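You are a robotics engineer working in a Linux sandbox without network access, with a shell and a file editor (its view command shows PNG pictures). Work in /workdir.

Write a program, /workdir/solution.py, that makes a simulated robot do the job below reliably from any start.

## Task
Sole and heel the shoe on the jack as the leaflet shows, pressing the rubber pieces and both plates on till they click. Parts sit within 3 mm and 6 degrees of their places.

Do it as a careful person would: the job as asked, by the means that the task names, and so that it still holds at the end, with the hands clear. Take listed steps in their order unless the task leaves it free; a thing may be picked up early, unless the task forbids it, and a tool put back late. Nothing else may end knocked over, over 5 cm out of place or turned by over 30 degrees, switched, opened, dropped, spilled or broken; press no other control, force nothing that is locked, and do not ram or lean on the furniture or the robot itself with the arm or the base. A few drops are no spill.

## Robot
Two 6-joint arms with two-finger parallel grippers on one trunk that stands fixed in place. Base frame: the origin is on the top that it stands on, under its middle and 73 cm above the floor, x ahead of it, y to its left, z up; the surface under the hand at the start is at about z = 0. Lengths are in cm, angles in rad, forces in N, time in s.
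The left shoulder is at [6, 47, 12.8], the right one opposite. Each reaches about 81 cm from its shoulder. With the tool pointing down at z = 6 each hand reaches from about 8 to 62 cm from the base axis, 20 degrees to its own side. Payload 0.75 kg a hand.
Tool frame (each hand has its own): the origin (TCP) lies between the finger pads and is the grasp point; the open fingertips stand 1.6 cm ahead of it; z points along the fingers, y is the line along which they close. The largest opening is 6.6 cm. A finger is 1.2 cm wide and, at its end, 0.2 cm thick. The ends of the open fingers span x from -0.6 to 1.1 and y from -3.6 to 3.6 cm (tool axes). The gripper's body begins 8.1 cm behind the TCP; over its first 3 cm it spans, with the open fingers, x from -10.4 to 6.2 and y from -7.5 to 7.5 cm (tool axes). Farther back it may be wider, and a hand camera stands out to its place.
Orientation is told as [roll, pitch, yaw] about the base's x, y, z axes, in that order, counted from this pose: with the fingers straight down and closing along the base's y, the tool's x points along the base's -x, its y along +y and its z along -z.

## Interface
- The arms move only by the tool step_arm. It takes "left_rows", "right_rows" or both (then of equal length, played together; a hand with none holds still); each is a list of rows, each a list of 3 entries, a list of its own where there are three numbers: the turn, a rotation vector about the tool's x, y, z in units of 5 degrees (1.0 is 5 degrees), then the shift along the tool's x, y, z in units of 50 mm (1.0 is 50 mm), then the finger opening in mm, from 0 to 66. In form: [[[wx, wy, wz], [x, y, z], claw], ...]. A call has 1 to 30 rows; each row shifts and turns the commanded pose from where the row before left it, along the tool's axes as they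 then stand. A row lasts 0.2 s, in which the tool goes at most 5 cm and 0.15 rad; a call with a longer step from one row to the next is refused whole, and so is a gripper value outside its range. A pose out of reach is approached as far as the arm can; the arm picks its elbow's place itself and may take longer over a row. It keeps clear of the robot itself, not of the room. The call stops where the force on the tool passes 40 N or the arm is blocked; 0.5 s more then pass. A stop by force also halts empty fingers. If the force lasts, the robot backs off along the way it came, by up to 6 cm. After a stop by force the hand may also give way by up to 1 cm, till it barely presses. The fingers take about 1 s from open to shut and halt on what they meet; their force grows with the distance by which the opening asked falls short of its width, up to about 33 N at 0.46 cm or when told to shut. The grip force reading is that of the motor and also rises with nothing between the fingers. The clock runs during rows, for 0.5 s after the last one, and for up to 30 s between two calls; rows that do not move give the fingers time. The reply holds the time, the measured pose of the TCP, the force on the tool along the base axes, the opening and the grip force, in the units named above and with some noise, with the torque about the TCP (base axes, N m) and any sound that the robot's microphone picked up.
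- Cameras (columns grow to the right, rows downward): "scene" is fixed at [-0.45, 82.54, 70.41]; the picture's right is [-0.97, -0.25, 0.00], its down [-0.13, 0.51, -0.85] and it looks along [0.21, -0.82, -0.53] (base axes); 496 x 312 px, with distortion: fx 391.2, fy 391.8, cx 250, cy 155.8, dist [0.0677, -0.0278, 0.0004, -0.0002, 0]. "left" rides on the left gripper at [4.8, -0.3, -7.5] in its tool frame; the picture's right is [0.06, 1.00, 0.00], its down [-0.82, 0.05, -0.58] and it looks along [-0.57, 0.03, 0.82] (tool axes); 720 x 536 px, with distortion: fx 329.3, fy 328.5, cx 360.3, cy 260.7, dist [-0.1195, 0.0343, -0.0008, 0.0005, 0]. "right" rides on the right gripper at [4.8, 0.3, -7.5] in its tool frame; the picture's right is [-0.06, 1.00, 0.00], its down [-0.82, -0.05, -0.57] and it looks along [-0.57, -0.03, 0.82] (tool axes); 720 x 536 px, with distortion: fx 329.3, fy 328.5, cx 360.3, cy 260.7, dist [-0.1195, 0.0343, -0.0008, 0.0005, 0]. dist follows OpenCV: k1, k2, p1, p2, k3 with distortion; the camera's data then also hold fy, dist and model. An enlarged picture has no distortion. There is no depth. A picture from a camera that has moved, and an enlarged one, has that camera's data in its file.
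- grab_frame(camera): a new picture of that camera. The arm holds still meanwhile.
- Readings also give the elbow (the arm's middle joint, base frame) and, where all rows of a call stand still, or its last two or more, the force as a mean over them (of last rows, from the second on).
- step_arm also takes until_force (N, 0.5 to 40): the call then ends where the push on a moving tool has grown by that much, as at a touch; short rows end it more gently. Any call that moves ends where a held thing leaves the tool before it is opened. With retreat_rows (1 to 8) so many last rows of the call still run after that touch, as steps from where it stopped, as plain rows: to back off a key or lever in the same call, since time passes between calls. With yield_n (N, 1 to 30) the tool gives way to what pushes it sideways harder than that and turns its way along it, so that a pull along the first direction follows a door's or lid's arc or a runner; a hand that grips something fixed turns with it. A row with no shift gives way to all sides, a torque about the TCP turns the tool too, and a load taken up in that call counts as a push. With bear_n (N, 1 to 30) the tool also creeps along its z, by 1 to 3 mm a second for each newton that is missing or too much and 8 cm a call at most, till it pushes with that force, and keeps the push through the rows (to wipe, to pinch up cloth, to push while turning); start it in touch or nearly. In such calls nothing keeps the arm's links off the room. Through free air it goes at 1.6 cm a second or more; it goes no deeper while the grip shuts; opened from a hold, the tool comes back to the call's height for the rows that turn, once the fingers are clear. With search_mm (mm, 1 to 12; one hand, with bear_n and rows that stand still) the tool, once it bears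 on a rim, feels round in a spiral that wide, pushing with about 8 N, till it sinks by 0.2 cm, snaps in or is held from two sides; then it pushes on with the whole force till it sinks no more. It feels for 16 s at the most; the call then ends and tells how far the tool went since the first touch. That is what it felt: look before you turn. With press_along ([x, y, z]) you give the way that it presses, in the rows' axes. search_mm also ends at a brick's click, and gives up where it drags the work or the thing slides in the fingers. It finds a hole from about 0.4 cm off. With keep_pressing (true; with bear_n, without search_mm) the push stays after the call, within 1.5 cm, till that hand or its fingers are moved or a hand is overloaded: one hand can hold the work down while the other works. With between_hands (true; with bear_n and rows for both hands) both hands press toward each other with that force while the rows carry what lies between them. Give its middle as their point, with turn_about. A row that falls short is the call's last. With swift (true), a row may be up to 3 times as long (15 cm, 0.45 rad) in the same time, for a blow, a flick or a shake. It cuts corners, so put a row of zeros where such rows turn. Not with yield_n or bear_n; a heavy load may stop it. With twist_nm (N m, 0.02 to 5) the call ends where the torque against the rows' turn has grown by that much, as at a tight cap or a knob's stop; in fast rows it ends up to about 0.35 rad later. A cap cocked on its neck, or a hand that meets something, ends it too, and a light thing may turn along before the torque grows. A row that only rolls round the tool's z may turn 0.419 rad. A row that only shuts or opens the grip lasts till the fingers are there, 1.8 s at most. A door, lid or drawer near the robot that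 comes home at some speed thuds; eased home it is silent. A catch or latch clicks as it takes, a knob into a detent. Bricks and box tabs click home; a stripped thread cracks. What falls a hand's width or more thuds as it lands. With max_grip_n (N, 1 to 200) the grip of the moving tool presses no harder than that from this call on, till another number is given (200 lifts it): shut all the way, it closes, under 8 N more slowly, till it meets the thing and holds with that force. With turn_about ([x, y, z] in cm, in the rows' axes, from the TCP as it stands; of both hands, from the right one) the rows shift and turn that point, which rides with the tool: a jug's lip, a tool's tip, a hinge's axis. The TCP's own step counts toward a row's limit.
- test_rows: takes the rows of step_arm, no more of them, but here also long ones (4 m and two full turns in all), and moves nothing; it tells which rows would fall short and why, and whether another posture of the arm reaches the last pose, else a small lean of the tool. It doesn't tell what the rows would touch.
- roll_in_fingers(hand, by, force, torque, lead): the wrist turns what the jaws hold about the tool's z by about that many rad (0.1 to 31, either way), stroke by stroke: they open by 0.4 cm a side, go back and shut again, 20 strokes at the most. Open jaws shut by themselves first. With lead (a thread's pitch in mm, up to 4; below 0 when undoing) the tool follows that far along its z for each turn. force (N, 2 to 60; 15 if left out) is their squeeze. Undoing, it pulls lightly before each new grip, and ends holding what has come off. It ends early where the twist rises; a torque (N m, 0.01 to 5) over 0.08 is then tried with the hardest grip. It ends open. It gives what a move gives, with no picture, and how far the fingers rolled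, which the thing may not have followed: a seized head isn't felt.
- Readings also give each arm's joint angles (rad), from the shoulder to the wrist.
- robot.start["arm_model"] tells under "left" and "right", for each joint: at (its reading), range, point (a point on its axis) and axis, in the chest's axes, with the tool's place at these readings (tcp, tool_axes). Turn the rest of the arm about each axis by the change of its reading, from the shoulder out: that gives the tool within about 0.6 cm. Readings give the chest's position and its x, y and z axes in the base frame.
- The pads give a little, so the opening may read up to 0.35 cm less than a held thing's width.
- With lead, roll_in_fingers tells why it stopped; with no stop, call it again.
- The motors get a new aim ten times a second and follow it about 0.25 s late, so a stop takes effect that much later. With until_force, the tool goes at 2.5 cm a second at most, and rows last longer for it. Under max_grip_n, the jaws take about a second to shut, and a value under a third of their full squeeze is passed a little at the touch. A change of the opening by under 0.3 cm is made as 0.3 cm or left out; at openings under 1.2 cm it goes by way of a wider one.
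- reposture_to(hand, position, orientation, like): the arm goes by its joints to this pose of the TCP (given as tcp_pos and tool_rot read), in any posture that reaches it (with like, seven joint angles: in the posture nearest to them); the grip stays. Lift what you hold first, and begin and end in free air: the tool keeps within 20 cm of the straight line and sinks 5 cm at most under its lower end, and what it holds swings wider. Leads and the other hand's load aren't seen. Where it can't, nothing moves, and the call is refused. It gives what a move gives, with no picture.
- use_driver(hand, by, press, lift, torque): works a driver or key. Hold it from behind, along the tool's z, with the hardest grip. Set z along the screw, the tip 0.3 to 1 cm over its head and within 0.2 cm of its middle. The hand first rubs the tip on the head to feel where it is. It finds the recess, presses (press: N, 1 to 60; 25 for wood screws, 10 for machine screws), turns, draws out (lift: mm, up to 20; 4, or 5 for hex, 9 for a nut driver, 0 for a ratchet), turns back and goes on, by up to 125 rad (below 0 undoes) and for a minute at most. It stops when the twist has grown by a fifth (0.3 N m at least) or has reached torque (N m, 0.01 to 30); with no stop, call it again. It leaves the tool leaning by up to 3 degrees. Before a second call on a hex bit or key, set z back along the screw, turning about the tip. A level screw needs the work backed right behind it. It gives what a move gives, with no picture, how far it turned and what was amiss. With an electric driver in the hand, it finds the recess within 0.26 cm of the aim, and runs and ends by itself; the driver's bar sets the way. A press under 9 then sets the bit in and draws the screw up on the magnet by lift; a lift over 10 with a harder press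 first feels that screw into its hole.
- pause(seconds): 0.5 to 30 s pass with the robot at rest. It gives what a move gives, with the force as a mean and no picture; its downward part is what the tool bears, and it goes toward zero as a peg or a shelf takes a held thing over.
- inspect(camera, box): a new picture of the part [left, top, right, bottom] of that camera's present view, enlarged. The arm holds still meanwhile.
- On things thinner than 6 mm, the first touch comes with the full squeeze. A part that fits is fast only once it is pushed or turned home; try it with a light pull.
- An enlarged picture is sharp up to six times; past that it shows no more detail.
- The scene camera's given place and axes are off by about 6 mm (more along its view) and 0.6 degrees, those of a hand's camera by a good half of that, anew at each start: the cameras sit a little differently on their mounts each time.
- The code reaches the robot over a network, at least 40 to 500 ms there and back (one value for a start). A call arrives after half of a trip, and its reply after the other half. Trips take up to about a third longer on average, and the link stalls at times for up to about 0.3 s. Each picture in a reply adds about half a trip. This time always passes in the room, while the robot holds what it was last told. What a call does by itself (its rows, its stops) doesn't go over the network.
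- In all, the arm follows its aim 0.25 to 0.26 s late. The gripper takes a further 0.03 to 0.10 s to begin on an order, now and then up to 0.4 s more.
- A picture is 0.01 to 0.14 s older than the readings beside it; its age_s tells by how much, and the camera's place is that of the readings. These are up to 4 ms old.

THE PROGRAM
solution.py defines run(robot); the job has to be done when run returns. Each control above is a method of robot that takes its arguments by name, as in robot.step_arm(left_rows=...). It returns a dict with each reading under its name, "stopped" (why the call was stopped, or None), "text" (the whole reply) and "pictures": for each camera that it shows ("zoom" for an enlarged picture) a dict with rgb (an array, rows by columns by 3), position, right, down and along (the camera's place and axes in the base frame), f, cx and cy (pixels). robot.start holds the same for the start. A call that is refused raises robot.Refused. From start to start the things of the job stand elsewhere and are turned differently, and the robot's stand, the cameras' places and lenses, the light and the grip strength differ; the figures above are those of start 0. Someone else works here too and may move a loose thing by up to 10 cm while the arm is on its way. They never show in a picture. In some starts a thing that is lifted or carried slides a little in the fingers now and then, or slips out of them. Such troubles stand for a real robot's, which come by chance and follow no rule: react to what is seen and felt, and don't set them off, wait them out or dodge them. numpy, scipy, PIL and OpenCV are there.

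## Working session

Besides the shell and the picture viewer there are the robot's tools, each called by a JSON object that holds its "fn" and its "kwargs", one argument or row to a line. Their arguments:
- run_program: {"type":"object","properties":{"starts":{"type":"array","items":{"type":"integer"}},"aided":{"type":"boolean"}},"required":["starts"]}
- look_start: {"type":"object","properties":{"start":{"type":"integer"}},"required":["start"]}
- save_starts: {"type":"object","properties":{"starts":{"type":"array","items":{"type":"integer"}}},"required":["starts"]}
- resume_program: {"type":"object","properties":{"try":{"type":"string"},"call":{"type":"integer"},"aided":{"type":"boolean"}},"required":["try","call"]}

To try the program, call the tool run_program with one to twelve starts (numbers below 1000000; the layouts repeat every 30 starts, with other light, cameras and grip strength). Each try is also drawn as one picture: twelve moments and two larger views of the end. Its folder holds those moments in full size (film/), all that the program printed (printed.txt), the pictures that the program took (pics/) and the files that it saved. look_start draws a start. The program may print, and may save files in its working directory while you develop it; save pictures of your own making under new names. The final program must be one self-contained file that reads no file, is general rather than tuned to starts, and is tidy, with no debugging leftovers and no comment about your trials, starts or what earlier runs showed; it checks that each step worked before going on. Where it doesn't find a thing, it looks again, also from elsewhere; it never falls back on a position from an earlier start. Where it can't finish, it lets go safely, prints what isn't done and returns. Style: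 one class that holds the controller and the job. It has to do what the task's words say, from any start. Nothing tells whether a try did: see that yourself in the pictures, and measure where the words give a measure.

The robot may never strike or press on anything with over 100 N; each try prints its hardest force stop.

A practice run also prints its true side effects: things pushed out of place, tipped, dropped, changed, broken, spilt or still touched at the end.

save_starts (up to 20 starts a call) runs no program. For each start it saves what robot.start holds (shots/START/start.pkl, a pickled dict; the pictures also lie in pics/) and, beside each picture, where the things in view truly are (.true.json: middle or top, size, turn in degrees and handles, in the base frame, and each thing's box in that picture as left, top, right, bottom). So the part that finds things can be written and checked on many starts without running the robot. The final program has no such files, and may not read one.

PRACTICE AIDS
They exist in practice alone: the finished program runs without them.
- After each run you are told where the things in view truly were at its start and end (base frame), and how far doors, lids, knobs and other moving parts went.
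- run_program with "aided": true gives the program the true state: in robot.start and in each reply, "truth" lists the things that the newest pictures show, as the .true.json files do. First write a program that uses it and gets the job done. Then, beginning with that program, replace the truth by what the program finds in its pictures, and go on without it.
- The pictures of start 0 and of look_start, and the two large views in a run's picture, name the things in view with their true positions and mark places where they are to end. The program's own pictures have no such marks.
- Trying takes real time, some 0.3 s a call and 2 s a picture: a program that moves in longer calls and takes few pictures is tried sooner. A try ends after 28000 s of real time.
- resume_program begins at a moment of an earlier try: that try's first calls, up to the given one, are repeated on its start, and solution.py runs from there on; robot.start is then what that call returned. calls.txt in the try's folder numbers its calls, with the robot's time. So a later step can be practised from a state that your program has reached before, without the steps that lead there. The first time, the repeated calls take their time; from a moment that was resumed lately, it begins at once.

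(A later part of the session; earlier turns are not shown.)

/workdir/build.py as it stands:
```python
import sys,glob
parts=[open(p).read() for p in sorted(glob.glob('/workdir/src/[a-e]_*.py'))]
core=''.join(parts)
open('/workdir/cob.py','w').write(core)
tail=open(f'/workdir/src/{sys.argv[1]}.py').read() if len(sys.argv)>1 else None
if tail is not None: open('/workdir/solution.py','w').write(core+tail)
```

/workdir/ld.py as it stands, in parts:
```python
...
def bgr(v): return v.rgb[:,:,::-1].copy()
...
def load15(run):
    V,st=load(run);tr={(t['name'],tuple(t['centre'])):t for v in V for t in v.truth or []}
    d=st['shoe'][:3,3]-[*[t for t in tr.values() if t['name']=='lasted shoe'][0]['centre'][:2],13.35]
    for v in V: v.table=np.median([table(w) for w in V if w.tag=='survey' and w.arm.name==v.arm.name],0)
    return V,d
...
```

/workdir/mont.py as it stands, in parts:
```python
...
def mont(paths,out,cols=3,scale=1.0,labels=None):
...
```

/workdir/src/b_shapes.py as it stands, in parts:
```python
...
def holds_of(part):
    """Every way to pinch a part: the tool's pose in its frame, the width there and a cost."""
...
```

```bash
cd /workdir; cat src/d_control.py src/x_collect.py; cat ld.py
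```

```text
# ---------------------------------------------------------------------------- the robot at work

ERROR_SPREAD = np.r_[[0.035] * 6, [0.005] * 3, [0.08] * 3, [0.1] * 3]
LOCAL_SPREAD = np.r_[[0.003] * 3, [0.07] * 3]


class Halt(Exception):
    """A move or a step could not be made."""


class Cobbler:
    def __init__(self, robot):
        self.robot = robot
        self.arms = [self.new_arm("left", -1), self.new_arm("right", 1)]
        self.left, self.right = self.arms
        self.shoe = shift(25, 0, SEAT_HEIGHT)
        self.assembly = assembly([])
        self.sightings = []
        self.load = 0
        self.furniture = {"shoe": [block(np.eye(4), (15, -22, 0), (35, 25, 17))],
                          "leaflet": [block(np.eye(4), (46, -60, 0), (75, 12, 27))]}
        self.things = [Record(part=part, holds=holds_of(part), pose=None, view=None, done=False) for part in LEAFLET_ORDER]
        self.hints, self.boards, self.surveyed = [], [], []
        self.sounds = ""
        self.note(robot.start)

    def new_arm(self, name, side):
        start = self.robot.start
        given = inv(tcp_of(start, name)) @ camera_of(start["pictures"][name])
        return Record(name=name, side=side, lens=start["pictures"][name], given=given, mount=inv(TIPS) @ given,
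                      errors=np.zeros(15), local=[], aim=None, sense=np.ones(6), opening=OPEN, held=None,
                      table=None)

    # ------------------------------------------------------------------------ where the arms are

    def note(self, reply):
        for arm in self.arms:
            arm.q = np.delete(reply[arm.name + "_joint angles"], 2)
            arm.read = tcp_of(reply, arm.name)
            arm.gap = reply[arm.name + "_opening"]
            arm.force = np.array(reply[arm.name + "_wrist_force"])
        self.sounds += reply["text"]
        return reply

    @staticmethod
    def corrected(side, q, errors, read=None):
        """The tool's pose with the errors of joints, hand and foot put right."""
        tcp = forward(side, q + errors[:6])
        if read is not None:
            tcp = tcp @ inv(forward(side, q)) @ read
        return shift(*errors[12:]) @ tcp @ TIPS @ shift(*errors[9:12]) @ turn(*errors[6:9])

    @staticmethod
    def kinship(q, load, sighting):
        """How much of its leftover error a sighting shares with the arm at these joint angles."""
        return np.exp(-norm((q - sighting.q) * [2.0, 1.5, 1.0, 1.0, 1.0, 0.7])) * (1 if load == sighting.load else 0.7)

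    def tool(self, arm, read=None):
        pose = self.corrected(arm.side, arm.q, arm.errors, arm.read if read is None else read)
        rest = sum((self.kinship(arm.q, self.load, sighting) * twist for sighting, twist in arm.local), np.zeros(6))
        return twisted(pose, rest, self.shoe[:3, 3])

    def joints_for(self, arm, tool):
        errors = arm.errors
        tcp = shift(*-errors[12:]) @ tool @ inv(TIPS @ shift(*errors[9:12]) @ turn(*errors[6:9]))
        return inverse(arm.side, tcp) - errors[:6]

    def calibrate(self):
        """Find the arms' errors and the shoe's place from all sightings of the shoe.

        What the errors leave unexplained is kept as a correction near each sighting's posture.
        """
        def misses(values):
            shoe = shift(*values[30:33]) @ turn(z=values[33])
            errors = dict(zip((-1, 1), values[:30].reshape(2, 15)))
            return np.concatenate([
                twist_between(self.corrected(s.arm.side, s.q, errors[s.arm.side], s.read) @ s.shoe, shoe, shoe[:3, 3])
                for s in self.sightings])

        near = [[(a.arm is b.arm) * self.kinship(a.q, a.load, b) for a in self.sightings] for b in self.sightings]
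        noise = np.kron(near, np.diag(LOCAL_SPREAD**2))
        for k, sighting in enumerate(self.sightings):
            noise[6 * k:6 * k + 6, 6 * k:6 * k + 6] += sighting.doubt
        trust = inv(noise)
        values = np.r_[self.left.errors, self.right.errors, self.shoe[:3, 3], turn_of(self.shoe)[2]]
        usual = np.r_[np.zeros(30), values[30:32], SEAT_HEIGHT, values[33]]
        prior = np.diag(1 / np.r_[ERROR_SPREAD, ERROR_SPREAD, 10, 10, 0.15, 1] ** 2)
        for _ in range(2 if len(self.sightings) < 8 else 1):
            miss = misses(values)
            rows = np.array([(misses(values + 1e-3 * step) - miss) / 1e-3 for step in np.eye(34)]).T
            values += np.linalg.solve(rows.T @ trust @ rows + prior, prior @ (usual - values) - rows.T @ trust @ miss)
        self.shoe = shift(*values[30:33]) @ turn(z=values[33])
        rests = (trust @ misses(values)).reshape(-1, 6) * LOCAL_SPREAD**2
        for arm, errors in zip(self.arms, values[:30].reshape(2, 15)):
            arm.errors = errors
            arm.local = [(s, rest) for s, rest in zip(self.sightings, rests) if s.arm is arm]

    # ------------------------------------------------------------------------ keeping clear

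    def blocks(self, arm, but=None):
        """Everything that this arm must keep off, but for one thing."""
        other = self.other(arm)
        upper, fore, tcp = links(other.side, other.q + other.errors[:6])
        found = [block(np.eye(4), (-60, -120, -50), (120, 120, 0)),
                 block(upper, (-4, -5, 0), (7, 5, 33)), block(fore, (-4, -5, 0), (4, 5, 33)),
                 block(tcp, (-12, -8, -23), (7, 8, 2))]
        return found + self.standing(but)

    def standing(self, but=None):
        """What stands and lies on the table."""
        found = [block(np.eye(4), (-20, -5.5, 0), (5.5, 5.5, 80))]
        for side in (-1, 1):
            foot = shift(*shoulder(side)[:2])
            found += [block(foot, (-20, -9.5, 0), (9.5, 9.5, 2)), block(foot, (-6, -6, 0), (6, 6, 16))]
        for more in self.furniture.values():
            found += more
        for thing in self.things:
            if thing.pose is not None and thing is not but:
                found += blocks_of(thing.part, thing.pose)
        return found

    def other(self, arm):
        return self.left if arm is self.right else self.right

    def clearance(self, arm, q, blocks, opening=None, held=None, slack=0.0):
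        """The least distance between the arm, with what it holds, and these blocks or itself.

        The fingers and the held part may come nearer than the rest by slack.
        """
        upper, fore, _ = links(arm.side, q + arm.errors[:6])
        points = [BODY_BALLS[:, :3], both_fingers(FINGER_POINTS, arm.gap if opening is None else opening)]
        if held is not None:
            points.append(carry(held.pose, held.part.rim[::6]))
        points = carry(self.corrected(arm.side, q, arm.errors), np.vstack(points))
        room = gaps(blocks + [block(upper, (-2.5, -3.5, 0), (2.5, 3.5, 30))], points) + slack
        room[:len(BODY_BALLS)] -= BODY_BALLS[:, 3] + slack
        limbs = gaps(blocks, np.vstack([carry(upper, ARM_BALLS[0]), carry(fore, ARM_BALLS[1])])) - ARM_RADIUS
        return min(room.min(), limbs.min())

    def route(self, arm, goal):
        """A short way to these joint angles, over raised points where need be."""
        blocks = self.blocks(arm)
        ends = [(q, self.corrected(arm.side, q, arm.errors)) for q in (arm.q, goal)]
        rooms = [self.clearance(arm, q, blocks, held=arm.held) for q, _ in ends]

        def raised(q, tool, height):
            inward = unit((shoulder(arm.side) - tool[:3, 3]) * [1, 1, 0]) * (norm(tool[:3, 3] - shoulder(arm.side)) > 45)
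            via = self.joints_for(arm, shift(*0.3 * max(height - 4, 0) * inward + [0, 0, height]) @ tool)
            via[[3, 5]] = np.where(np.abs(via - q) > 2, q, via)[[3, 5]]
            return [np.clip(via, LOWEST, HIGHEST)] if height else []

        def length(way):
            return sum(norm((b - a) * [40, 40, 25, 15, 20, 15]) for a, b in zip(way, way[1:]))

        def shortfall(way, limit):
            worst = 0.0
            for a, b in zip(way, way[1:]):
                for q in np.linspace(a, b, int(length([a, b]) / 2.5) + 2)[1:]:
                    place = self.corrected(arm.side, q, arm.errors)[:3, 3]
                    need = min([2.5] + [room - 0.3 + 0.25 * norm(place - tool[:3, 3])
                                        for room, (_, tool) in zip(rooms, ends)])
                    worst = max(worst, need - self.clearance(arm, q, blocks, held=arm.held))
                    if worst >= limit:
                        return worst
            return worst

        heights = (0, 3, 7, 13, 20, 27)
        ways = [[arm.q] + raised(*ends[0], a) + raised(*ends[1], b) + [goal] for a in heights for b in heights]
        middle = (arm.q + goal) / 2
        ways += [way[:len(way) // 2] + [np.r_[middle[0], -0.45, 1.45, 0, 1.7, middle[5]]] + way[len(way) // 2:]
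                 for way in ways if len(way) % 2 == 0]
        best, least = None, 1.5
        for way in sorted(ways, key=length):
            missing = shortfall(way, least)
            if missing < least:
                best, least = way, missing
            if least == 0:
                break
        if best is None:
            raise Halt(f"the {arm.name} arm has no free way")
        return best[1:]

    # ------------------------------------------------------------------------ moving

    def send(self, arm, rows, **options):
        """Play rows of (step, opening); after a stop the commanded pose is the measured one."""
        rows = [[(turn_of(step) / np.radians(5)).tolist(), (step[:3, 3] / 5).tolist(), float(10 * opening)]
                for step, opening in rows]
        for first in range(0, len(rows), 30):
            reply = self.note(self.robot.step_arm(**{arm.name + "_rows": rows[first:first + 30]}, **options))
            if reply["stopped"]:
                arm.aim = None
                return False
        return True

    def follow(self, arm, path, pace=4.0, trimmed=False, rest=0):
        """Go through joint angles, with each joint commanded as far ahead as its friction needs.

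        trimmed keeps the present lead of the command, so that small moves carry on from where the arm is.
        """
        known = arm.aim is not None
        q, aim, rows = arm.q, arm.aim if known else arm.q, []
        trim = np.clip(aim - q - lead(arm.side, q, arm.sense), -0.02, 0.02) if trimmed and known else 0.0
        for goal in path:
            arm.sense = np.where(np.abs(goal - q) > 0.0008, np.sign(goal - q), arm.sense)
            q, start, aim = goal, aim, goal + lead(arm.side, goal, arm.sense) + trim
            for count in itertools.count(max(1, int(np.abs(aim - start).max() / 0.3))):
                poses = [forward(arm.side, between) for between in np.linspace(start, aim, count + 1)]
                steps = [inv(a) @ b for a, b in zip(poses, poses[1:])]
                if all(norm(step[:3, 3]) <= pace and norm(turn_of(step)) <= 0.14 for step in steps):
                    break
            rows += [(step, arm.opening) for step in steps]
        arm.aim = aim if known else None
        return self.send(arm, rows + [(np.eye(4), arm.opening)] * rest)

    def take_command(self, arm):
        """Give the arm a known command where it stands, in free air."""
        aim = arm.q + lead(arm.side, arm.q, arm.sense)
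        tcp = forward(arm.side, aim)
        try:
            self.note(self.robot.reposture_to(
                hand=arm.name, position=tcp[:3, 3].tolist(), like=np.insert(aim, 2, 0.0).tolist(),
                orientation=Rotation.from_matrix((tcp @ DOWN)[:3, :3]).as_euler("xyz").tolist()))
            arm.aim = aim
        except self.robot.Refused:
            arm.aim = None

    def travel(self, arm, goal):
        if arm.aim is None:
            self.take_command(arm)
        if not self.follow(arm, self.route(arm, goal), rest=1):
            raise Halt(f"the {arm.name} arm was stopped on its way")

    def park(self, arm):
        rest = np.r_[0.0, -0.45, 1.6, 0.0, 1.85, arm.q[5]]
        if np.abs(rest - arm.q).max() > 0.15:
            self.travel(arm, rest)

    def glide(self, arm, goal, pace=1.0, trimmed=True):
        """Move the tool along a straight line."""
        start = self.tool(arm)
        way = twist_between(start, goal, start[:3, 3])
        offset = arm.q - self.joints_for(arm, start)
        count = int(norm(way[3:]) / 1.5 + norm(way[:3]) / 0.15) + 1
        path = [self.joints_for(arm, twisted(start, way * (k + 1) / count, start[:3, 3])) + offset for k in range(count)]
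        if np.abs(np.diff([arm.q] + path, axis=0)).max() > 0.8:
            raise Halt(f"the {arm.name} wrist is at its limit")
        return self.follow(arm, path, max(pace, 1.0), trimmed)

    def settle(self, arm, goal, pivot, tolerance, tries=8):
        """Correct the tool in small steps until its miss about pivot is within tolerance (a twist)."""
        for attempt in range(tries + 1):
            miss = twist_between(self.tool(arm), goal, pivot) / tolerance
            if np.abs(miss).max() < 1 or attempt == tries:
                return np.abs(miss).max()
            here = self.corrected(arm.side, arm.q, arm.errors)
            rows = np.array([twist_between(here, self.corrected(arm.side, arm.q + 1e-3 * step, arm.errors), pivot)
                             for step in np.eye(6)]).T * 1e3 / np.array(tolerance)[:, None]
            rows, wanted = np.vstack([rows, np.diag([90, 90, 40, 25, 25, 15])]), np.r_[miss, np.zeros(6)]
            for kept in ([1, 2], [1], []):
                # The shoulder and the elbow have much play, so they are reversed only where nothing else helps.
                onward = np.isin(np.arange(6), kept) * arm.sense
                step = lsq_linear(rows, wanted, (np.where(onward > 0, 0, -1), np.where(onward < 0, 0, 1))).x
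                if np.abs(miss - rows[:6] @ step).max() < 0.8:
                    break
            if not self.follow(arm, [arm.q + step], trimmed=True):
                raise Halt(f"the {arm.name} hand met something")

    def grip(self, arm, opening, **options):
        arm.opening = float(np.clip(opening, 0, OPEN))
        self.send(arm, [(np.eye(4), arm.opening)], **options)

    # ------------------------------------------------------------------------ looking

    def photo(self, arm, around=None, bare=False):
        """A picture by the hand's camera, enlarged to some points if they are given."""
        height, width = arm.lens["rgb"].shape[:2]
        box = [0, 0, width, height]
        if around is not None:
            local = carry(inv(self.tool(arm) @ arm.mount), around)
            ray = np.clip(local[:, :2] / np.maximum(local[:, 2:], 0.5), -1.3, 1.3)
            square = np.square(ray).sum(axis=1, keepdims=True)
            ray *= 1 + arm.lens["dist"][0] * square + arm.lens["dist"][1] * square**2
            place = np.clip(ray * arm.lens["f"] + [arm.lens["cx"], arm.lens["cy"]], 0, box[2:])
            half = np.array(box[2:]) / 2 * np.clip(((np.ptp(place, axis=0) + 40) / box[2:]).max(), 0.25, 1.0)
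            middle = np.clip((place.min(axis=0) + place.max(axis=0)) / 2, half, box[2:] - half)
            box = [int(round(value)) for value in np.r_[middle - half, middle + half]]
        picture = self.robot.inspect(camera=arm.name, box=box)["pictures"]["zoom"]
        read = camera_of(picture) @ inv(arm.given)
        tool = self.tool(arm, read)
        view = Record(arm=arm, q=arm.q, read=read, tool=tool, pose=tool @ arm.mount, f=picture["f"],
                      centre=np.array([picture["cx"], picture["cy"]]), faint=2.0, table=arm.table,
                      image=cv2.GaussianBlur(picture["rgb"].astype(np.float32), (0, 0), 0.7),
                      hidden=np.zeros(picture["rgb"].shape[:2], np.uint8))
        if not bare:
            self.hide_fingers(view)
        return view

    @staticmethod
    def hide_fingers(view):
        for hull in both_fingers(FINGER_HULL, view.arm.gap).reshape(2, -1, 3):
            corners = project(view, carry(view.tool, hull)).astype(np.float32)
            hide(view, cv2.convexHull(corners)[:, 0], 3 + view.f / 120)
        height, width = view.hidden.shape
        cv2.rectangle(view.hidden, (0, 0), (width - 1, height - 1), 255, 8)

    def vantage(self, arm, target, distance, headings=None, aslant=0.0):
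        """Joint angles from which the camera sees a point, nearly from above and without much travel."""
        blocks = self.blocks(arm)
        ray = arm.mount[:3, :3] @ unit(np.array([0, -0.35, 1]))
        options = []
        for yaw in np.arange(12) * np.pi / 6 if headings is None else headings:
            for pitch, roll in itertools.product(np.arange(-0.75, 0.8, 0.25), (0, -0.3, 0.3, -0.6, 0.6)):
                tool = turn(z=yaw) @ turn(y=pitch) @ turn(x=roll) @ DOWN
                sight = tool[:3, :3] @ ray
                tool[:3, 3] = target - distance * sight - tool[:3, :3] @ arm.mount[:3, 3]
                q = self.joints_for(arm, tool)
                if in_range(q, 0.05):
                    options.append((3 * (np.arccos(-sight[2]) - aslant) ** 2 + 0.08 * norm(q - arm.q), q, sight))
        for _, q, sight in sorted(options, key=lambda option: option[0]):
            line = target - np.outer(np.arange(4, distance, 1.5), sight)
            if self.clearance(arm, q, blocks) > 2.0 and gaps(blocks, line).min() > 0.5:
                return q
        return None

    def mount_camera(self, arm):
        """Measure how the camera sits on the hand, by the fingers in its picture."""
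        view = self.photo(arm, bare=True)
        fingers = find_fingers(view, view.tool, arm.gap)
        if fingers.support > 0.6:
            arm.mount = inv(fingers.pose) @ view.pose
            view.pose = view.tool @ arm.mount
        self.hide_fingers(view)
        return view, fingers.support > 0.6

    def sight_shoe(self, view, result, shoe):
        """Add a fit of the shoe to the sightings, and move the view with the new calibration."""
        lever = np.eye(6)
        lever[3:, :3] = np.cross(np.eye(3), shoe[:3, 3] - result.pose[:3, 3]).T
        doubt = inv(result.information / 10 + np.diag([100, 100, 100, 0.1, 0.1, 0.1]))
        self.sightings.append(Record(arm=view.arm, q=view.q, read=view.read, load=self.load, shoe=inv(view.tool) @ shoe,
                                     doubt=lever @ doubt @ lever.T + np.diag(np.square(LOCAL_SPREAD / 5))))
        if len(self.sightings) == 1:
            self.shoe = shift(*shoe[:2, 3], SEAT_HEIGHT) @ turn(z=np.arctan2(shoe[1, 0], shoe[0, 0]))
        self.calibrate()
        view.tool = self.tool(view.arm, view.read)
        view.pose = view.tool @ view.arm.mount

    def seek_shoe(self, view, half, yaws):
        """Search a picture for the bare shoe while the arm's errors are still unknown."""
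        guesses = [pose for height in (0, -1.5, 1.5)
                   for pose in sweep(view, SHOE, [shift(z=height) @ self.shoe @ SHOE.seat], half, yaws, 2)]
        spread = [0.06] * 3 + [2.0] * 3
        fits = [fit(view, SHOE, guess, spread, 1.2) for guess in guesses]
        best = fit(view, SHOE, max(fits, key=lambda result: result.support * result.seen).pose, spread, 0.5)
        if best.support < 0.6 or best.seen < 0.4:
            return False
        self.sight_shoe(view, best, best.pose @ inv(SHOE.seat))
        return True

    def find_shoe(self):
        for arm in self.arms:
            self.grip(arm, OPEN)
            self.park(arm)
        for arm, y in ((self.right, 0), (self.left, 6), (self.right, -10), (self.left, 15)):
            q = self.vantage(arm, np.array([25.0, y, 17.5]), 28, (0, np.pi), 0.2)
            if q is not None:
                self.travel(arm, q)
                view, _ = self.mount_camera(arm)
                self.shoe = shift(25, y, SEAT_HEIGHT)
                if self.seek_shoe(view, (14, 18), np.arange(0, 2 * np.pi, np.pi / 40)):
                    return
                self.park(arm)
        raise Halt("the shoe was not found")

    def learn_arms(self):
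        """Let each arm look at the shoe from all round."""
        for arm in self.arms[::-1]:
            self.park(self.other(arm))
            mounted, before = False, len(self.sightings)
            for k in (0, 1, 2, 3, 0.5, 2.5):
                if k % 1 and len(self.sightings) >= before + 3:
                    break
                self.furniture["shoe"] = self.shoe_blocks()
                target = carry(self.shoe, (-5 * np.cos(k * np.pi / 2), 0, 1.5))
                heading = turn_of(self.shoe)[2] + k * np.pi / 2
                q = self.vantage(arm, target, 21, (heading - 0.2, heading, heading + 0.2))
                if q is None:
                    continue
                self.travel(arm, q)
                view, mounted = (self.photo(arm), True) if mounted else self.mount_camera(arm)
                if mounted:
                    self.seek_shoe(view, (4, 4), np.arange(-0.16, 0.17, 0.04))
            if len(self.sightings) < before + 2:
                raise Halt(f"the {arm.name} hand could not see the shoe")
        self.furniture["shoe"] = self.shoe_blocks()

    def shoe_blocks(self):
        found = [block(self.shoe, (-12.6, -4.7, -SEAT_HEIGHT), (12.6, 4.7, 1.5 - SEAT_HEIGHT)),
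                 block(self.shoe, (-11, -3, -SEAT_HEIGHT), (11, 3, -3))] + blocks_of(SHOE, self.shoe @ SHOE.seat, 7.5)
        for pins, top in ((HEEL_PINS, HEEL_PIN_TOP), (TOE_PINS, TOE_PIN_TOP)):
            found.append(block(self.shoe, (*np.min(pins, axis=0) - PIN_RADIUS, 0), (*np.max(pins, axis=0) + PIN_RADIUS, top)))
        return found


import sys; sys.path.insert(0,'/workdir')
import hook
def run(robot):
    c=hook.wrap(Cobbler)(robot)
    c.furniture['leaflet']=[block(np.eye(4),(45,-60,0),(75,12,27))]
    c.furniture['low']=[block(np.eye(4),(0,-60,0),(75,70,1))]
    T={}
    def upd():
        for t in c.robot.truth: T[(t['name'],round(t['centre'][0]/3),round(t['centre'][1]/3))]=t
    try:
        upd();c.find_shoe(); upd();c.learn_arms();upd()
        for a in c.arms: c.say(a.name,np.degrees(a.errors[:9]),a.errors[9:],(a.mount[:3,3]-(inv(TIPS)@a.given)[:3,3]))
        for arm,TT in ((c.left,[(18,18),(40,16),(42,42),(22,46)]),(c.right,[(25,-20),(25,-42)])):
            c.park(c.left if arm is c.right else c.right)
            for t in TT:
                q=c.vantage(arm,np.array([*t,1.]),34,(0,np.pi))
                if q is None: c.say('no vantage',t);continue
                c.travel(arm,q);v=c.photo(arm);c.views[-1]['tag']='survey';upd()
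            names=['steel shank','cork filler','leather outsole','rubber grip pad'] if arm is c.left else ['brown heel lift','rubber heel piece','brass heel plate','steel toe plate']
            for n in names:
                t=[t for t in T.values() if t['name']==n]
                if not t: c.say('not in truth',n);continue
                t=t[0];p=np.array(t['centre']);r=t['size'][0]/2+2
                for k in range(2):
                    h=np.radians(t['yaw'])+k*np.pi/2
                    q=c.vantage(arm,p,22 if r>8 else 17,(h,h+np.pi),0.45*k)
                    if q is None: c.say('no vantage',n);continue
                    c.travel(arm,q);v=c.photo(arm,p+r*np.array([(1,0,0),(-1,0,0),(0,1,0),(0,-1,0)]));c.views[-1]['tag']=n;c.views[-1]['true']=t
    finally: c.save()
import pickle,cv2,numpy as np,glob
from cob import *
np.set_printoptions(precision=3,suppress=True,linewidth=200)
def load(run,bare=False):
    V,st=pickle.load(open(f'/workdir/runs/{run}/views.pkl','rb'));out=[]
    for d in V:
        d=dict(d);d.setdefault('tag','');v=Record(**d);v.arm=Record(name=d['armname'],gap=d['gap'],mount=d['mount'],table=d['table'],held=None)
        v.image=cv2.GaussianBlur(v.rgb.astype(np.float32),(0,0),.7);v.hidden=np.zeros(v.rgb.shape[:2],np.uint8)
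        if not bare: Cobbler.hide_fingers(v)
        out.append(v)
    return out,st
def bgr(v): return v.rgb[:,:,::-1].copy()
def draw(im,v,part,pose,col=(0,0,255),s=1,off=(0,0)):
    p,_,_=edges(part,carry(inv(pose),v.pose[:3,3]),v.f)
    for u in (project(v,carry(pose,p))-off+.5)*s-.5: cv2.circle(im,tuple(int(x) for x in np.round(np.clip(u,-1e4,1e4)*8)),6,col,-1,cv2.LINE_AA,3)
    return im
def crop(v,part,pose,size=400,margin=1.25,dots=True,more=()):
    u=project(v,carry(pose,part.rim));c=(u.min(0)+u.max(0))/2;h=np.ptp(u,axis=0).max()/2*margin+6;s=size/2/h
    im=cv2.warpAffine(bgr(v),np.array([[s,0,-(c[0]-h)*s+s/2-.5],[0,s,-(c[1]-h)*s+s/2-.5]]),(size,size),flags=cv2.INTER_CUBIC)
    if dots:
        draw(im,v,part,pose,(0,0,255),s,c-h)
        for p2,q in more: draw(im,v,p2,q,(0,255,0),s,c-h)
    return im
def rectify(v,plane,half,scale):
    size=(int(2*half[0]*scale),int(2*half[1]*scale))
    sheet=plane@shift(-half[0],half[1],0)@np.diag([1/scale,-1/scale,1,1])
    warp=np.array([[v.f,0,v.centre[0]],[0,v.f,v.centre[1]],[0,0,1]])@(inv(v.pose)@sheet)[:3,[0,1,3]]
    return cv2.warpPerspective(bgr(v),warp,size,flags=cv2.INTER_CUBIC|cv2.WARP_INVERSE_MAP)
def grid(im,half,scale,step=1,col=(0,200,0)):
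    o=im.copy()
    for x in np.arange(-50,50,step):
        u=int(round((x+half[0])*scale));cv2.line(o,(u,0),(u,9999),col,1);cv2.putText(im,'%g'%x,(u+1,10),0,.35,(0,0,255));cv2.putText(o,'%g'%x,(u+1,10),0,.35,(0,0,255))
        u=int(round((half[1]-x)*scale));cv2.line(o,(0,u),(9999,u),col,1);cv2.putText(im,'%g'%x,(0,u-1),0,.35,(0,0,255));cv2.putText(o,'%g'%x,(0,u-1),0,.35,(0,0,255))
    return cv2.addWeighted(im,.6,o,.4,0)
def table(v):
    X=np.array([(x,y,0) for x in range(8,50,2) for y in range(-56,58,2)],float)
    return np.median(tone(pixels_at(v.image,project(v,X[in_sight(v,X)]))[:,0]),0)
def load15(run):
    V,st=load(run);tr={(t['name'],tuple(t['centre'])):t for v in V for t in v.truth or []}
    d=st['shoe'][:3,3]-[*[t for t in tr.values() if t['name']=='lasted shoe'][0]['centre'][:2],13.35]
    for v in V: v.table=np.median([table(w) for w in V if w.tag=='survey' and w.arm.name==v.arm.name],0)
    return V,d
P={p.name:p for p in LEAFLET_ORDER[::-1]}
```

```bash
cd /workdir; python build.py x_collect && python -c "
import cob,time
t=time.time()
for p in cob.LEAFLET_ORDER: print(p.name,len(cob.holds_of(p)),[round(w,2) for f,w in p.grips], p.seat[:3,3], p.size)
print(time.time()-t)
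"; cat t.py t3.py mont.py; ls runs; ls runs/015_start3 runs/015_start3/*| head -60; nproc
```

```text
steel shank 360 [np.float64(1.4), np.float64(1.4), np.float64(1.4)] [-1.863       0.38        0.60233018] 4.505365118305264
cork filler 240 [np.float64(4.79), np.float64(5.79), np.float64(4.79), np.float64(4.79)] [ 5.88  -0.062  1.405] 3.1013441928410885
leather outsole 60 [np.float64(5.61)] [0.         0.         1.53508876] 12.596909243663106
brown heel lift 120 [np.float64(5.94), np.float64(6.09)] [-8.94 -0.01  0.5 ] 4.59967610112952
tan heel lift 120 [np.float64(5.94), np.float64(6.09)] [-8.94 -0.01  1.  ] 4.59967610112952
brown heel lift 120 [np.float64(5.94), np.float64(6.09)] [-8.94 -0.01  1.5 ] 4.59967610112952
tan heel lift 120 [np.float64(5.94), np.float64(6.09)] [-8.94 -0.01  2.  ] 4.59967610112952
rubber heel piece 120 [np.float64(5.94), np.float64(6.09)] [-8.94 -0.01  2.5 ] 4.59967610112952
brass heel plate 120 [np.float64(2.63), np.float64(5.44)] [-10.965   0.      3.1  ] 2.996929637145323
rubber grip pad 180 [np.float64(5.38), np.float64(5.38), np.float64(5.38)] [ 5.635 -0.04   2.305] 3.6833865111058532
steel toe plate 60 [np.float64(2.72)] [10.9875 -0.3425  2.305 ] 3.587349122191733
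0.05872178077697754
from ld import *
from mont import mont
import time,sys
KINDS=[SHANK,CORK,OUTSOLE,LIFTS[0],LIFTS[1],RUBBER,BRASS,PAD,TOE,BOARD]
def table(v):
    X=np.array([(x,y,0) for x in range(8,50,2) for y in range(-56,58,2)],float)
    return np.median(tone(pixels_at(v.image,project(v,X[in_sight(v,X)]))[:,0]),0)
OUT=[]
for run in sorted(glob.glob('runs/015_start*')):
    V,st=load(run[5:]);tr={(t['name'],tuple(t['centre'])):t for v in V for t in v.truth or []}
    d=st['shoe'][:3,3]-[*[t for t in tr.values() if t['name']=='lasted shoe'][0]['centre'][:2],13.35]
    S=[v for v in V if v.tag=='survey'];t0=time.time();res={}
    for v,c in zip(S,[(18,18),(40,16),(42,42),(22,46),(25,-20),(25,-42)]):
        v.table=table(v)
        for z in (0,13.35): pass
        hide(v,cv2.convexHull(project(v,np.vstack([carry(st['shoe']@SHOE.seat,SHOE.rim),carry(st['shoe']@SHOE.seat,SHOE.rim)*[1,1,0]+[0,0,1.5]])).astype(np.float32))[:,0],3)
        for p in KINDS:
            for r in search(v,p,[shift(*c,0 if p is BOARD else 1.2)],(22,22)):
                ts=[t for t in tr.values() if t['name'].endswith(p.name)]
                e=[(norm(r.pose[:2,3]-d[:2]-t['centre'][:2]),t) for t in ts];e,t=min(e,key=lambda x:x[0]) if e else (99,None)
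                yaw=np.degrees(np.arctan2(r.pose[1,0],r.pose[0,0]));dy=abs((yaw-t['yaw']+180)%360-180) if t else 0
                if len(p.twins)>1 or p is BOARD or p is PAD: dy=min(dy,180-dy)
                res.setdefault(p.name,[]).append((r.merit,e<1.8 and dy<20,v.n,r,tuple(t['centre']) if t else None))
    line=[]
    for k,L in res.items():
        T={}
        for m,ok,n,r,key in L:
            if ok: T[key]=max(T.get(key,0),m)
        F=max([x for x in L if not x[1]],key=lambda x:x[0],default=(0,))
        line.append('%s %s|%.2f'%(k.split()[0][:3]+k.split()[-1][:2],','.join('%.2f'%m for m in T.values()) or '--',F[0]))
    print(run[14:],'%.0fs'%(time.time()-t0),'  '.join(line),flush=True);OUT.append((run,res))
pickle.dump(OUT,open('surv.pkl','wb'))
from ld import *
from mont import mont
import time,sys
rng=np.random.default_rng(0);I=[];L=[];T={};Z={}
for run in sorted(glob.glob('runs/015_start*')):
    V,d=load15(run[5:]);TH={}
    for v in V:
        if v.tag in('','survey'): continue
        p=P[v.tag];t=v.true;t0=time.time()
        if len(sys.argv)>1 and sys.argv[1] not in p.name: continue
        g=shift(*d+rng.normal(0,.4,3))@shift(*t['centre'])@turn(z=np.radians(t['yaw'])+rng.normal(0,.05))@p.lies[0]
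        r=recognise(v,p,g,2.5);dt=time.time()-t0
        th=TH.setdefault(p.name,Record(part=p,pose=None));two=th.pose is not None;absorb(th,v,r)
        def show(pose):
            tilt=np.degrees(np.arccos(abs(pose[2,2])));c=carry(pose,(0,0,-.385 if p is OUTSOLE else (p.thick-p.pegs)/2));return '%.0f %+.2f'%(tilt-min(t['tilt'],180-t['tilt']),c[2]-d[2]-t['centre'][2])
        T.setdefault(p.name,[]).append(('' if two else '\n   '*(len(T.get(p.name,[]))%6==0)+run[14:]+':')+'%.2f(%s)'%(r.merit,show(r.pose))+('=>'+show(th.pose)+' |' if two else ''))
        if r.merit<.66: I.append(crop(v,p,r.pose,240,1.4));L.append('%s %.2f'%(run[14:],r.merit))
for k in T: print(k,' '.join(T[k]))
mont(I,'v/a.png',7,1,L)
import sys,cv2,numpy as np
def mont(paths,out,cols=3,scale=1.0,labels=None):
    ims=[cv2.imread(p) if isinstance(p,str) else p for p in paths]
    ims=[cv2.resize(i,None,fx=scale,fy=scale,interpolation=cv2.INTER_AREA if scale<1 else cv2.INTER_CUBIC) for i in ims]
    h=max(i.shape[0] for i in ims); w=max(i.shape[1] for i in ims)
    rows=(len(ims)+cols-1)//cols
    M=np.zeros((rows*h,cols*w,3),np.uint8)
    for k,i in enumerate(ims):
        r,c=divmod(k,cols); M[r*h:r*h+i.shape[0],c*w:c*w+i.shape[1]]=i
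        if labels: cv2.putText(M,str(labels[k]),(c*w+3,r*h+16),0,0.55,(0,0,255),2)
    cv2.imwrite(out,M)
002_start1
004_start0
005_start0
006_start0
007_start0
008_start0
009_start0
010_start1
010_start2
010_start3
012_start1
013_start0
013_start4
014_start11
014_start12
014_start16
014_start18
014_start20
014_start3
014_start5
014_start8
015_start11
015_start16
015_start18
015_start20
015_start3
015_start36
015_start47
015_start5
015_start8
015_start9
runs/015_start3/calls.txt
runs/015_start3/film.png
runs/015_start3/log.txt
runs/015_start3/printed.txt
runs/015_start3/solution.py
runs/015_start3/views.pkl

runs/015_start3:
calls.txt
film
film.png
log.txt
pics
printed.txt
solution.py
views.pkl

runs/015_start3/film:
00_0s.png
01_14s.png
02_29s.png
03_35s.png
04_54s.png
05_66s.png
06_80s.png
07_91s.png
08_103s.png
09_113s.png
10_127s.png
11_134s.png

runs/015_start3/pics:
000_left.json
000_left.png
000_right.json
000_right.png
000_scene.json
000_scene.png
010_zoom.json
010_zoom.png
012_zoom.json
012_zoom.png
015_zoom.json
015_zoom.png
017_zoom.json
017_zoom.png
020_zoom.json
020_zoom.png
024_zoom.json
024_zoom.png
027_zoom.json
027_zoom.png
029_zoom.json
029_zoom.png
033_zoom.json
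033_zoom.png
035_zoom.json
035_zoom.png
038_zoom.json
038_zoom.png
2
```

View /workdir/start0/pics/000_scene.png

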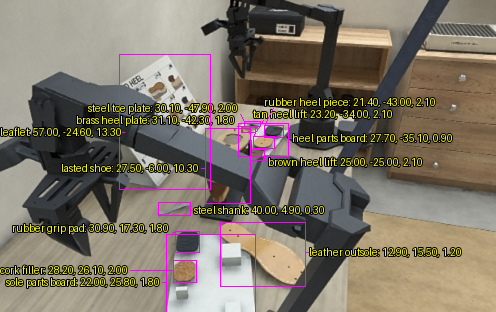

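```bash
cd /workdir; cat > t4.py <<'E'
from ld import *
from mont import mont
V,d=load15('015_start3')
S=[v for v in V if v.tag=='survey']
mont([bgr(v) for v in S],'v/a.png',3,0.8)
print(S[0].rgb.shape,S[0].f,S[0].centre)
for t in {t['name']+str(t['centre']):t for v in V for t in v.truth}.values(): print(t)
E
python t4.py; cat runs/015_start3/log.txt | head -40; cat runs/015_start3/calls.txt | head -30; cat runs/015_start3/printed.txt
```

```text
(540, 720, 3) 295.7 [360.9 262.1]
{'name': 'steel shank', 'centre': [41.3, 35.5, 0.7], 'size': [8.8, 1.4, 2.1], 'yaw': 162.0, 'tilt': 8, 'foot_top_z': [-0.9, 2.3]}
{'name': 'cork filler', 'centre': [36.5, 36.8, 2.8], 'size': [5.8, 4.8, 0.4], 'yaw': 90.0, 'tilt': 141, 'foot_top_z': [0.8, 4.7]}
{'name': 'leather outsole', 'centre': [17.2, 27.4, 2.2], 'size': [25.0, 9.0, 2.3], 'yaw': 35.0, 'tilt': 7, 'foot_top_z': [-0.3, 4.8]}
{'name': 'brown heel lift', 'centre': [19.0, -17.2, 2.1], 'size': [7.1, 6.2, 0.5], 'yaw': -91.0, 'tilt': 0, 'foot_top_z': [1.8, 2.3]}
{'name': 'tan heel lift', 'centre': [28.4, -17.4, 2.1], 'size': [7.1, 6.2, 0.5], 'yaw': -91.0, 'tilt': 0, 'foot_top_z': [1.8, 2.3]}
{'name': 'brown heel lift', 'centre': [28.1, -26.6, 2.1], 'size': [7.1, 6.2, 0.5], 'yaw': -91.0, 'tilt': 0, 'foot_top_z': [1.8, 2.3]}
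{'name': 'tan heel lift', 'centre': [18.7, -26.4, 2.1], 'size': [7.1, 6.2, 0.5], 'yaw': -91.0, 'tilt': 0, 'foot_top_z': [1.8, 2.3]}
{'name': 'rubber heel piece', 'centre': [18.5, -35.6, 2.1], 'size': [7.1, 6.2, 0.6], 'yaw': -91.0, 'tilt': 0, 'foot_top_z': [1.8, 2.4]}
{'name': 'brass heel plate', 'centre': [27.9, -33.2, 1.8], 'size': [2.7, 5.5, 0.8], 'yaw': -91.0, 'tilt': 0, 'foot_top_z': [1.4, 2.2]}
{'name': 'steel toe plate', 'centre': [27.9, -38.9, 2.0], 'size': [2.7, 6.8, 0.4], 'yaw': -91.0, 'tilt': 0, 'foot_top_z': [1.8, 2.2]}
{'name': 'rubber grip pad', 'centre': [37.0, 23.3, 1.8], 'size': [6.6, 5.4, 1.0], 'yaw': -90.0, 'tilt': 0, 'foot_top_z': [1.4, 2.3]}
{'name': 'lasted shoe', 'centre': [27.5, 4.0, 10.3], 'size': [25.0, 9.0, 11.8], 'yaw': -90.0, 'tilt': 0, 'foot_top_z': [4.4, 16.3]}
{'name': 'sole parts board', 'centre': [31.0, 34.0, 1.8], 'size': [28.0, 18.0, 3.6], 'yaw': -90.0, 'tilt': 0, 'foot_top_z': [0.0, 3.6]}
{'name': 'heel parts board', 'centre': [23.4, -26.7, 0.9], 'size': [28.0, 18.0, 1.8], 'yaw': -91.0, 'tilt': 0, 'foot_top_z': [0.0, 1.8]}
{'name': 'leaflet', 'centre': [52.7, -13.8, 13.3], 'size': [42.0, 19.3, 26.5], 'yaw': -95.0, 'tilt': 0, 'foot_top_z': [0.0, 26.5]}
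[8 t=14 real=16] shoe seen 0 right sup 0.95 seen 1.00 miss [ 3.845  1.91  -0.814] [ -1.644  -3.956 -90.612] shoe [27.878  4.226 13.366]
[10 t=18 real=22] shoe seen 1 right sup 0.93 seen 1.00 miss [-0.293  0.18   0.051] [-0.353  0.341  0.298] shoe [27.484  4.548 13.355]
[12 t=21 real=28] shoe seen 2 right sup 0.94 seen 0.86 miss [ 0.079 -0.006  0.011] [0.103 0.272 0.1  ] shoe [27.603  4.47  13.346]
[14 t=25 real=34] shoe seen 3 right sup 0.93 seen 1.00 miss [0.083 0.044 0.023] [-0.299 -0.024 -0.175] shoe [27.681  4.573 13.347]
[16 t=29 real=42] shoe seen 4 right sup 0.94 seen 0.97 miss [0.012 0.048 0.005] [-0.045  0.283 -0.04 ] shoe [27.697  4.567 13.349]
[19 t=39 real=56] shoe seen 5 left sup 0.96 seen 1.00 miss [-0.289 -2.025 -0.166] [-1.675 -1.554 -2.711] shoe [27.926  4.467 13.334]
[21 t=43 real=63] shoe seen 6 left sup 0.96 seen 0.89 miss [ 0.133  0.189 -0.007] [-0.296 -0.463  0.166] shoe [27.614  4.602 13.345]
[23 t=46 real=70] shoe seen 7 left sup 0.93 seen 1.00 miss [-0.115  0.129  0.049] [-0.035  0.093 -0.063] shoe [27.738  4.584 13.328]
[26 t=55 real=82] shoe seen 8 left sup 0.94 seen 0.85 miss [-0.036 -0.066  0.053] [-0.22  -0.244 -0.041] shoe [27.676  4.602 13.33 ]
[26 t=55 real=82] left [-1.559 -0.718  0.406  0.198  2.381  1.095  0.173  0.148 -0.019] [ 0.112 -0.042  0.021  0.002 -0.003  0.007] [-0.443  0.143 -0.376]
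[26 t=55 real=82] right [ 0.004 -0.029 -0.089  2.594 -2.437 -0.636 -0.116  0.076 -0.018] [ 0.033  0.068  0.002 -0.002  0.003  0.002] [-0.081  0.542  0.318]
1 0.8 s step_arm
2 1.6 s reposture_to
3 4.8 s step_arm
4 5.6 s step_arm
5 6.4 s reposture_to
6 10.0 s step_arm
7 13.7 s step_arm
8 13.7 s inspect
9 17.7 s step_arm
10 17.7 s inspect
11 21.1 s step_arm
12 21.2 s inspect
13 25.2 s step_arm
14 25.3 s inspect
15 29.2 s step_arm
16 29.3 s inspect
17 34.5 s step_arm
18 39.0 s step_arm
19 39.1 s inspect
20 42.6 s step_arm
21 42.7 s inspect
22 46.3 s step_arm
23 46.3 s inspect
24 53.8 s step_arm
25 55.0 s step_arm
26 55.1 s inspect
27 58.1 s step_arm
28 58.1 s inspect
29 60.4 s step_arm
30 60.5 s inspect
```

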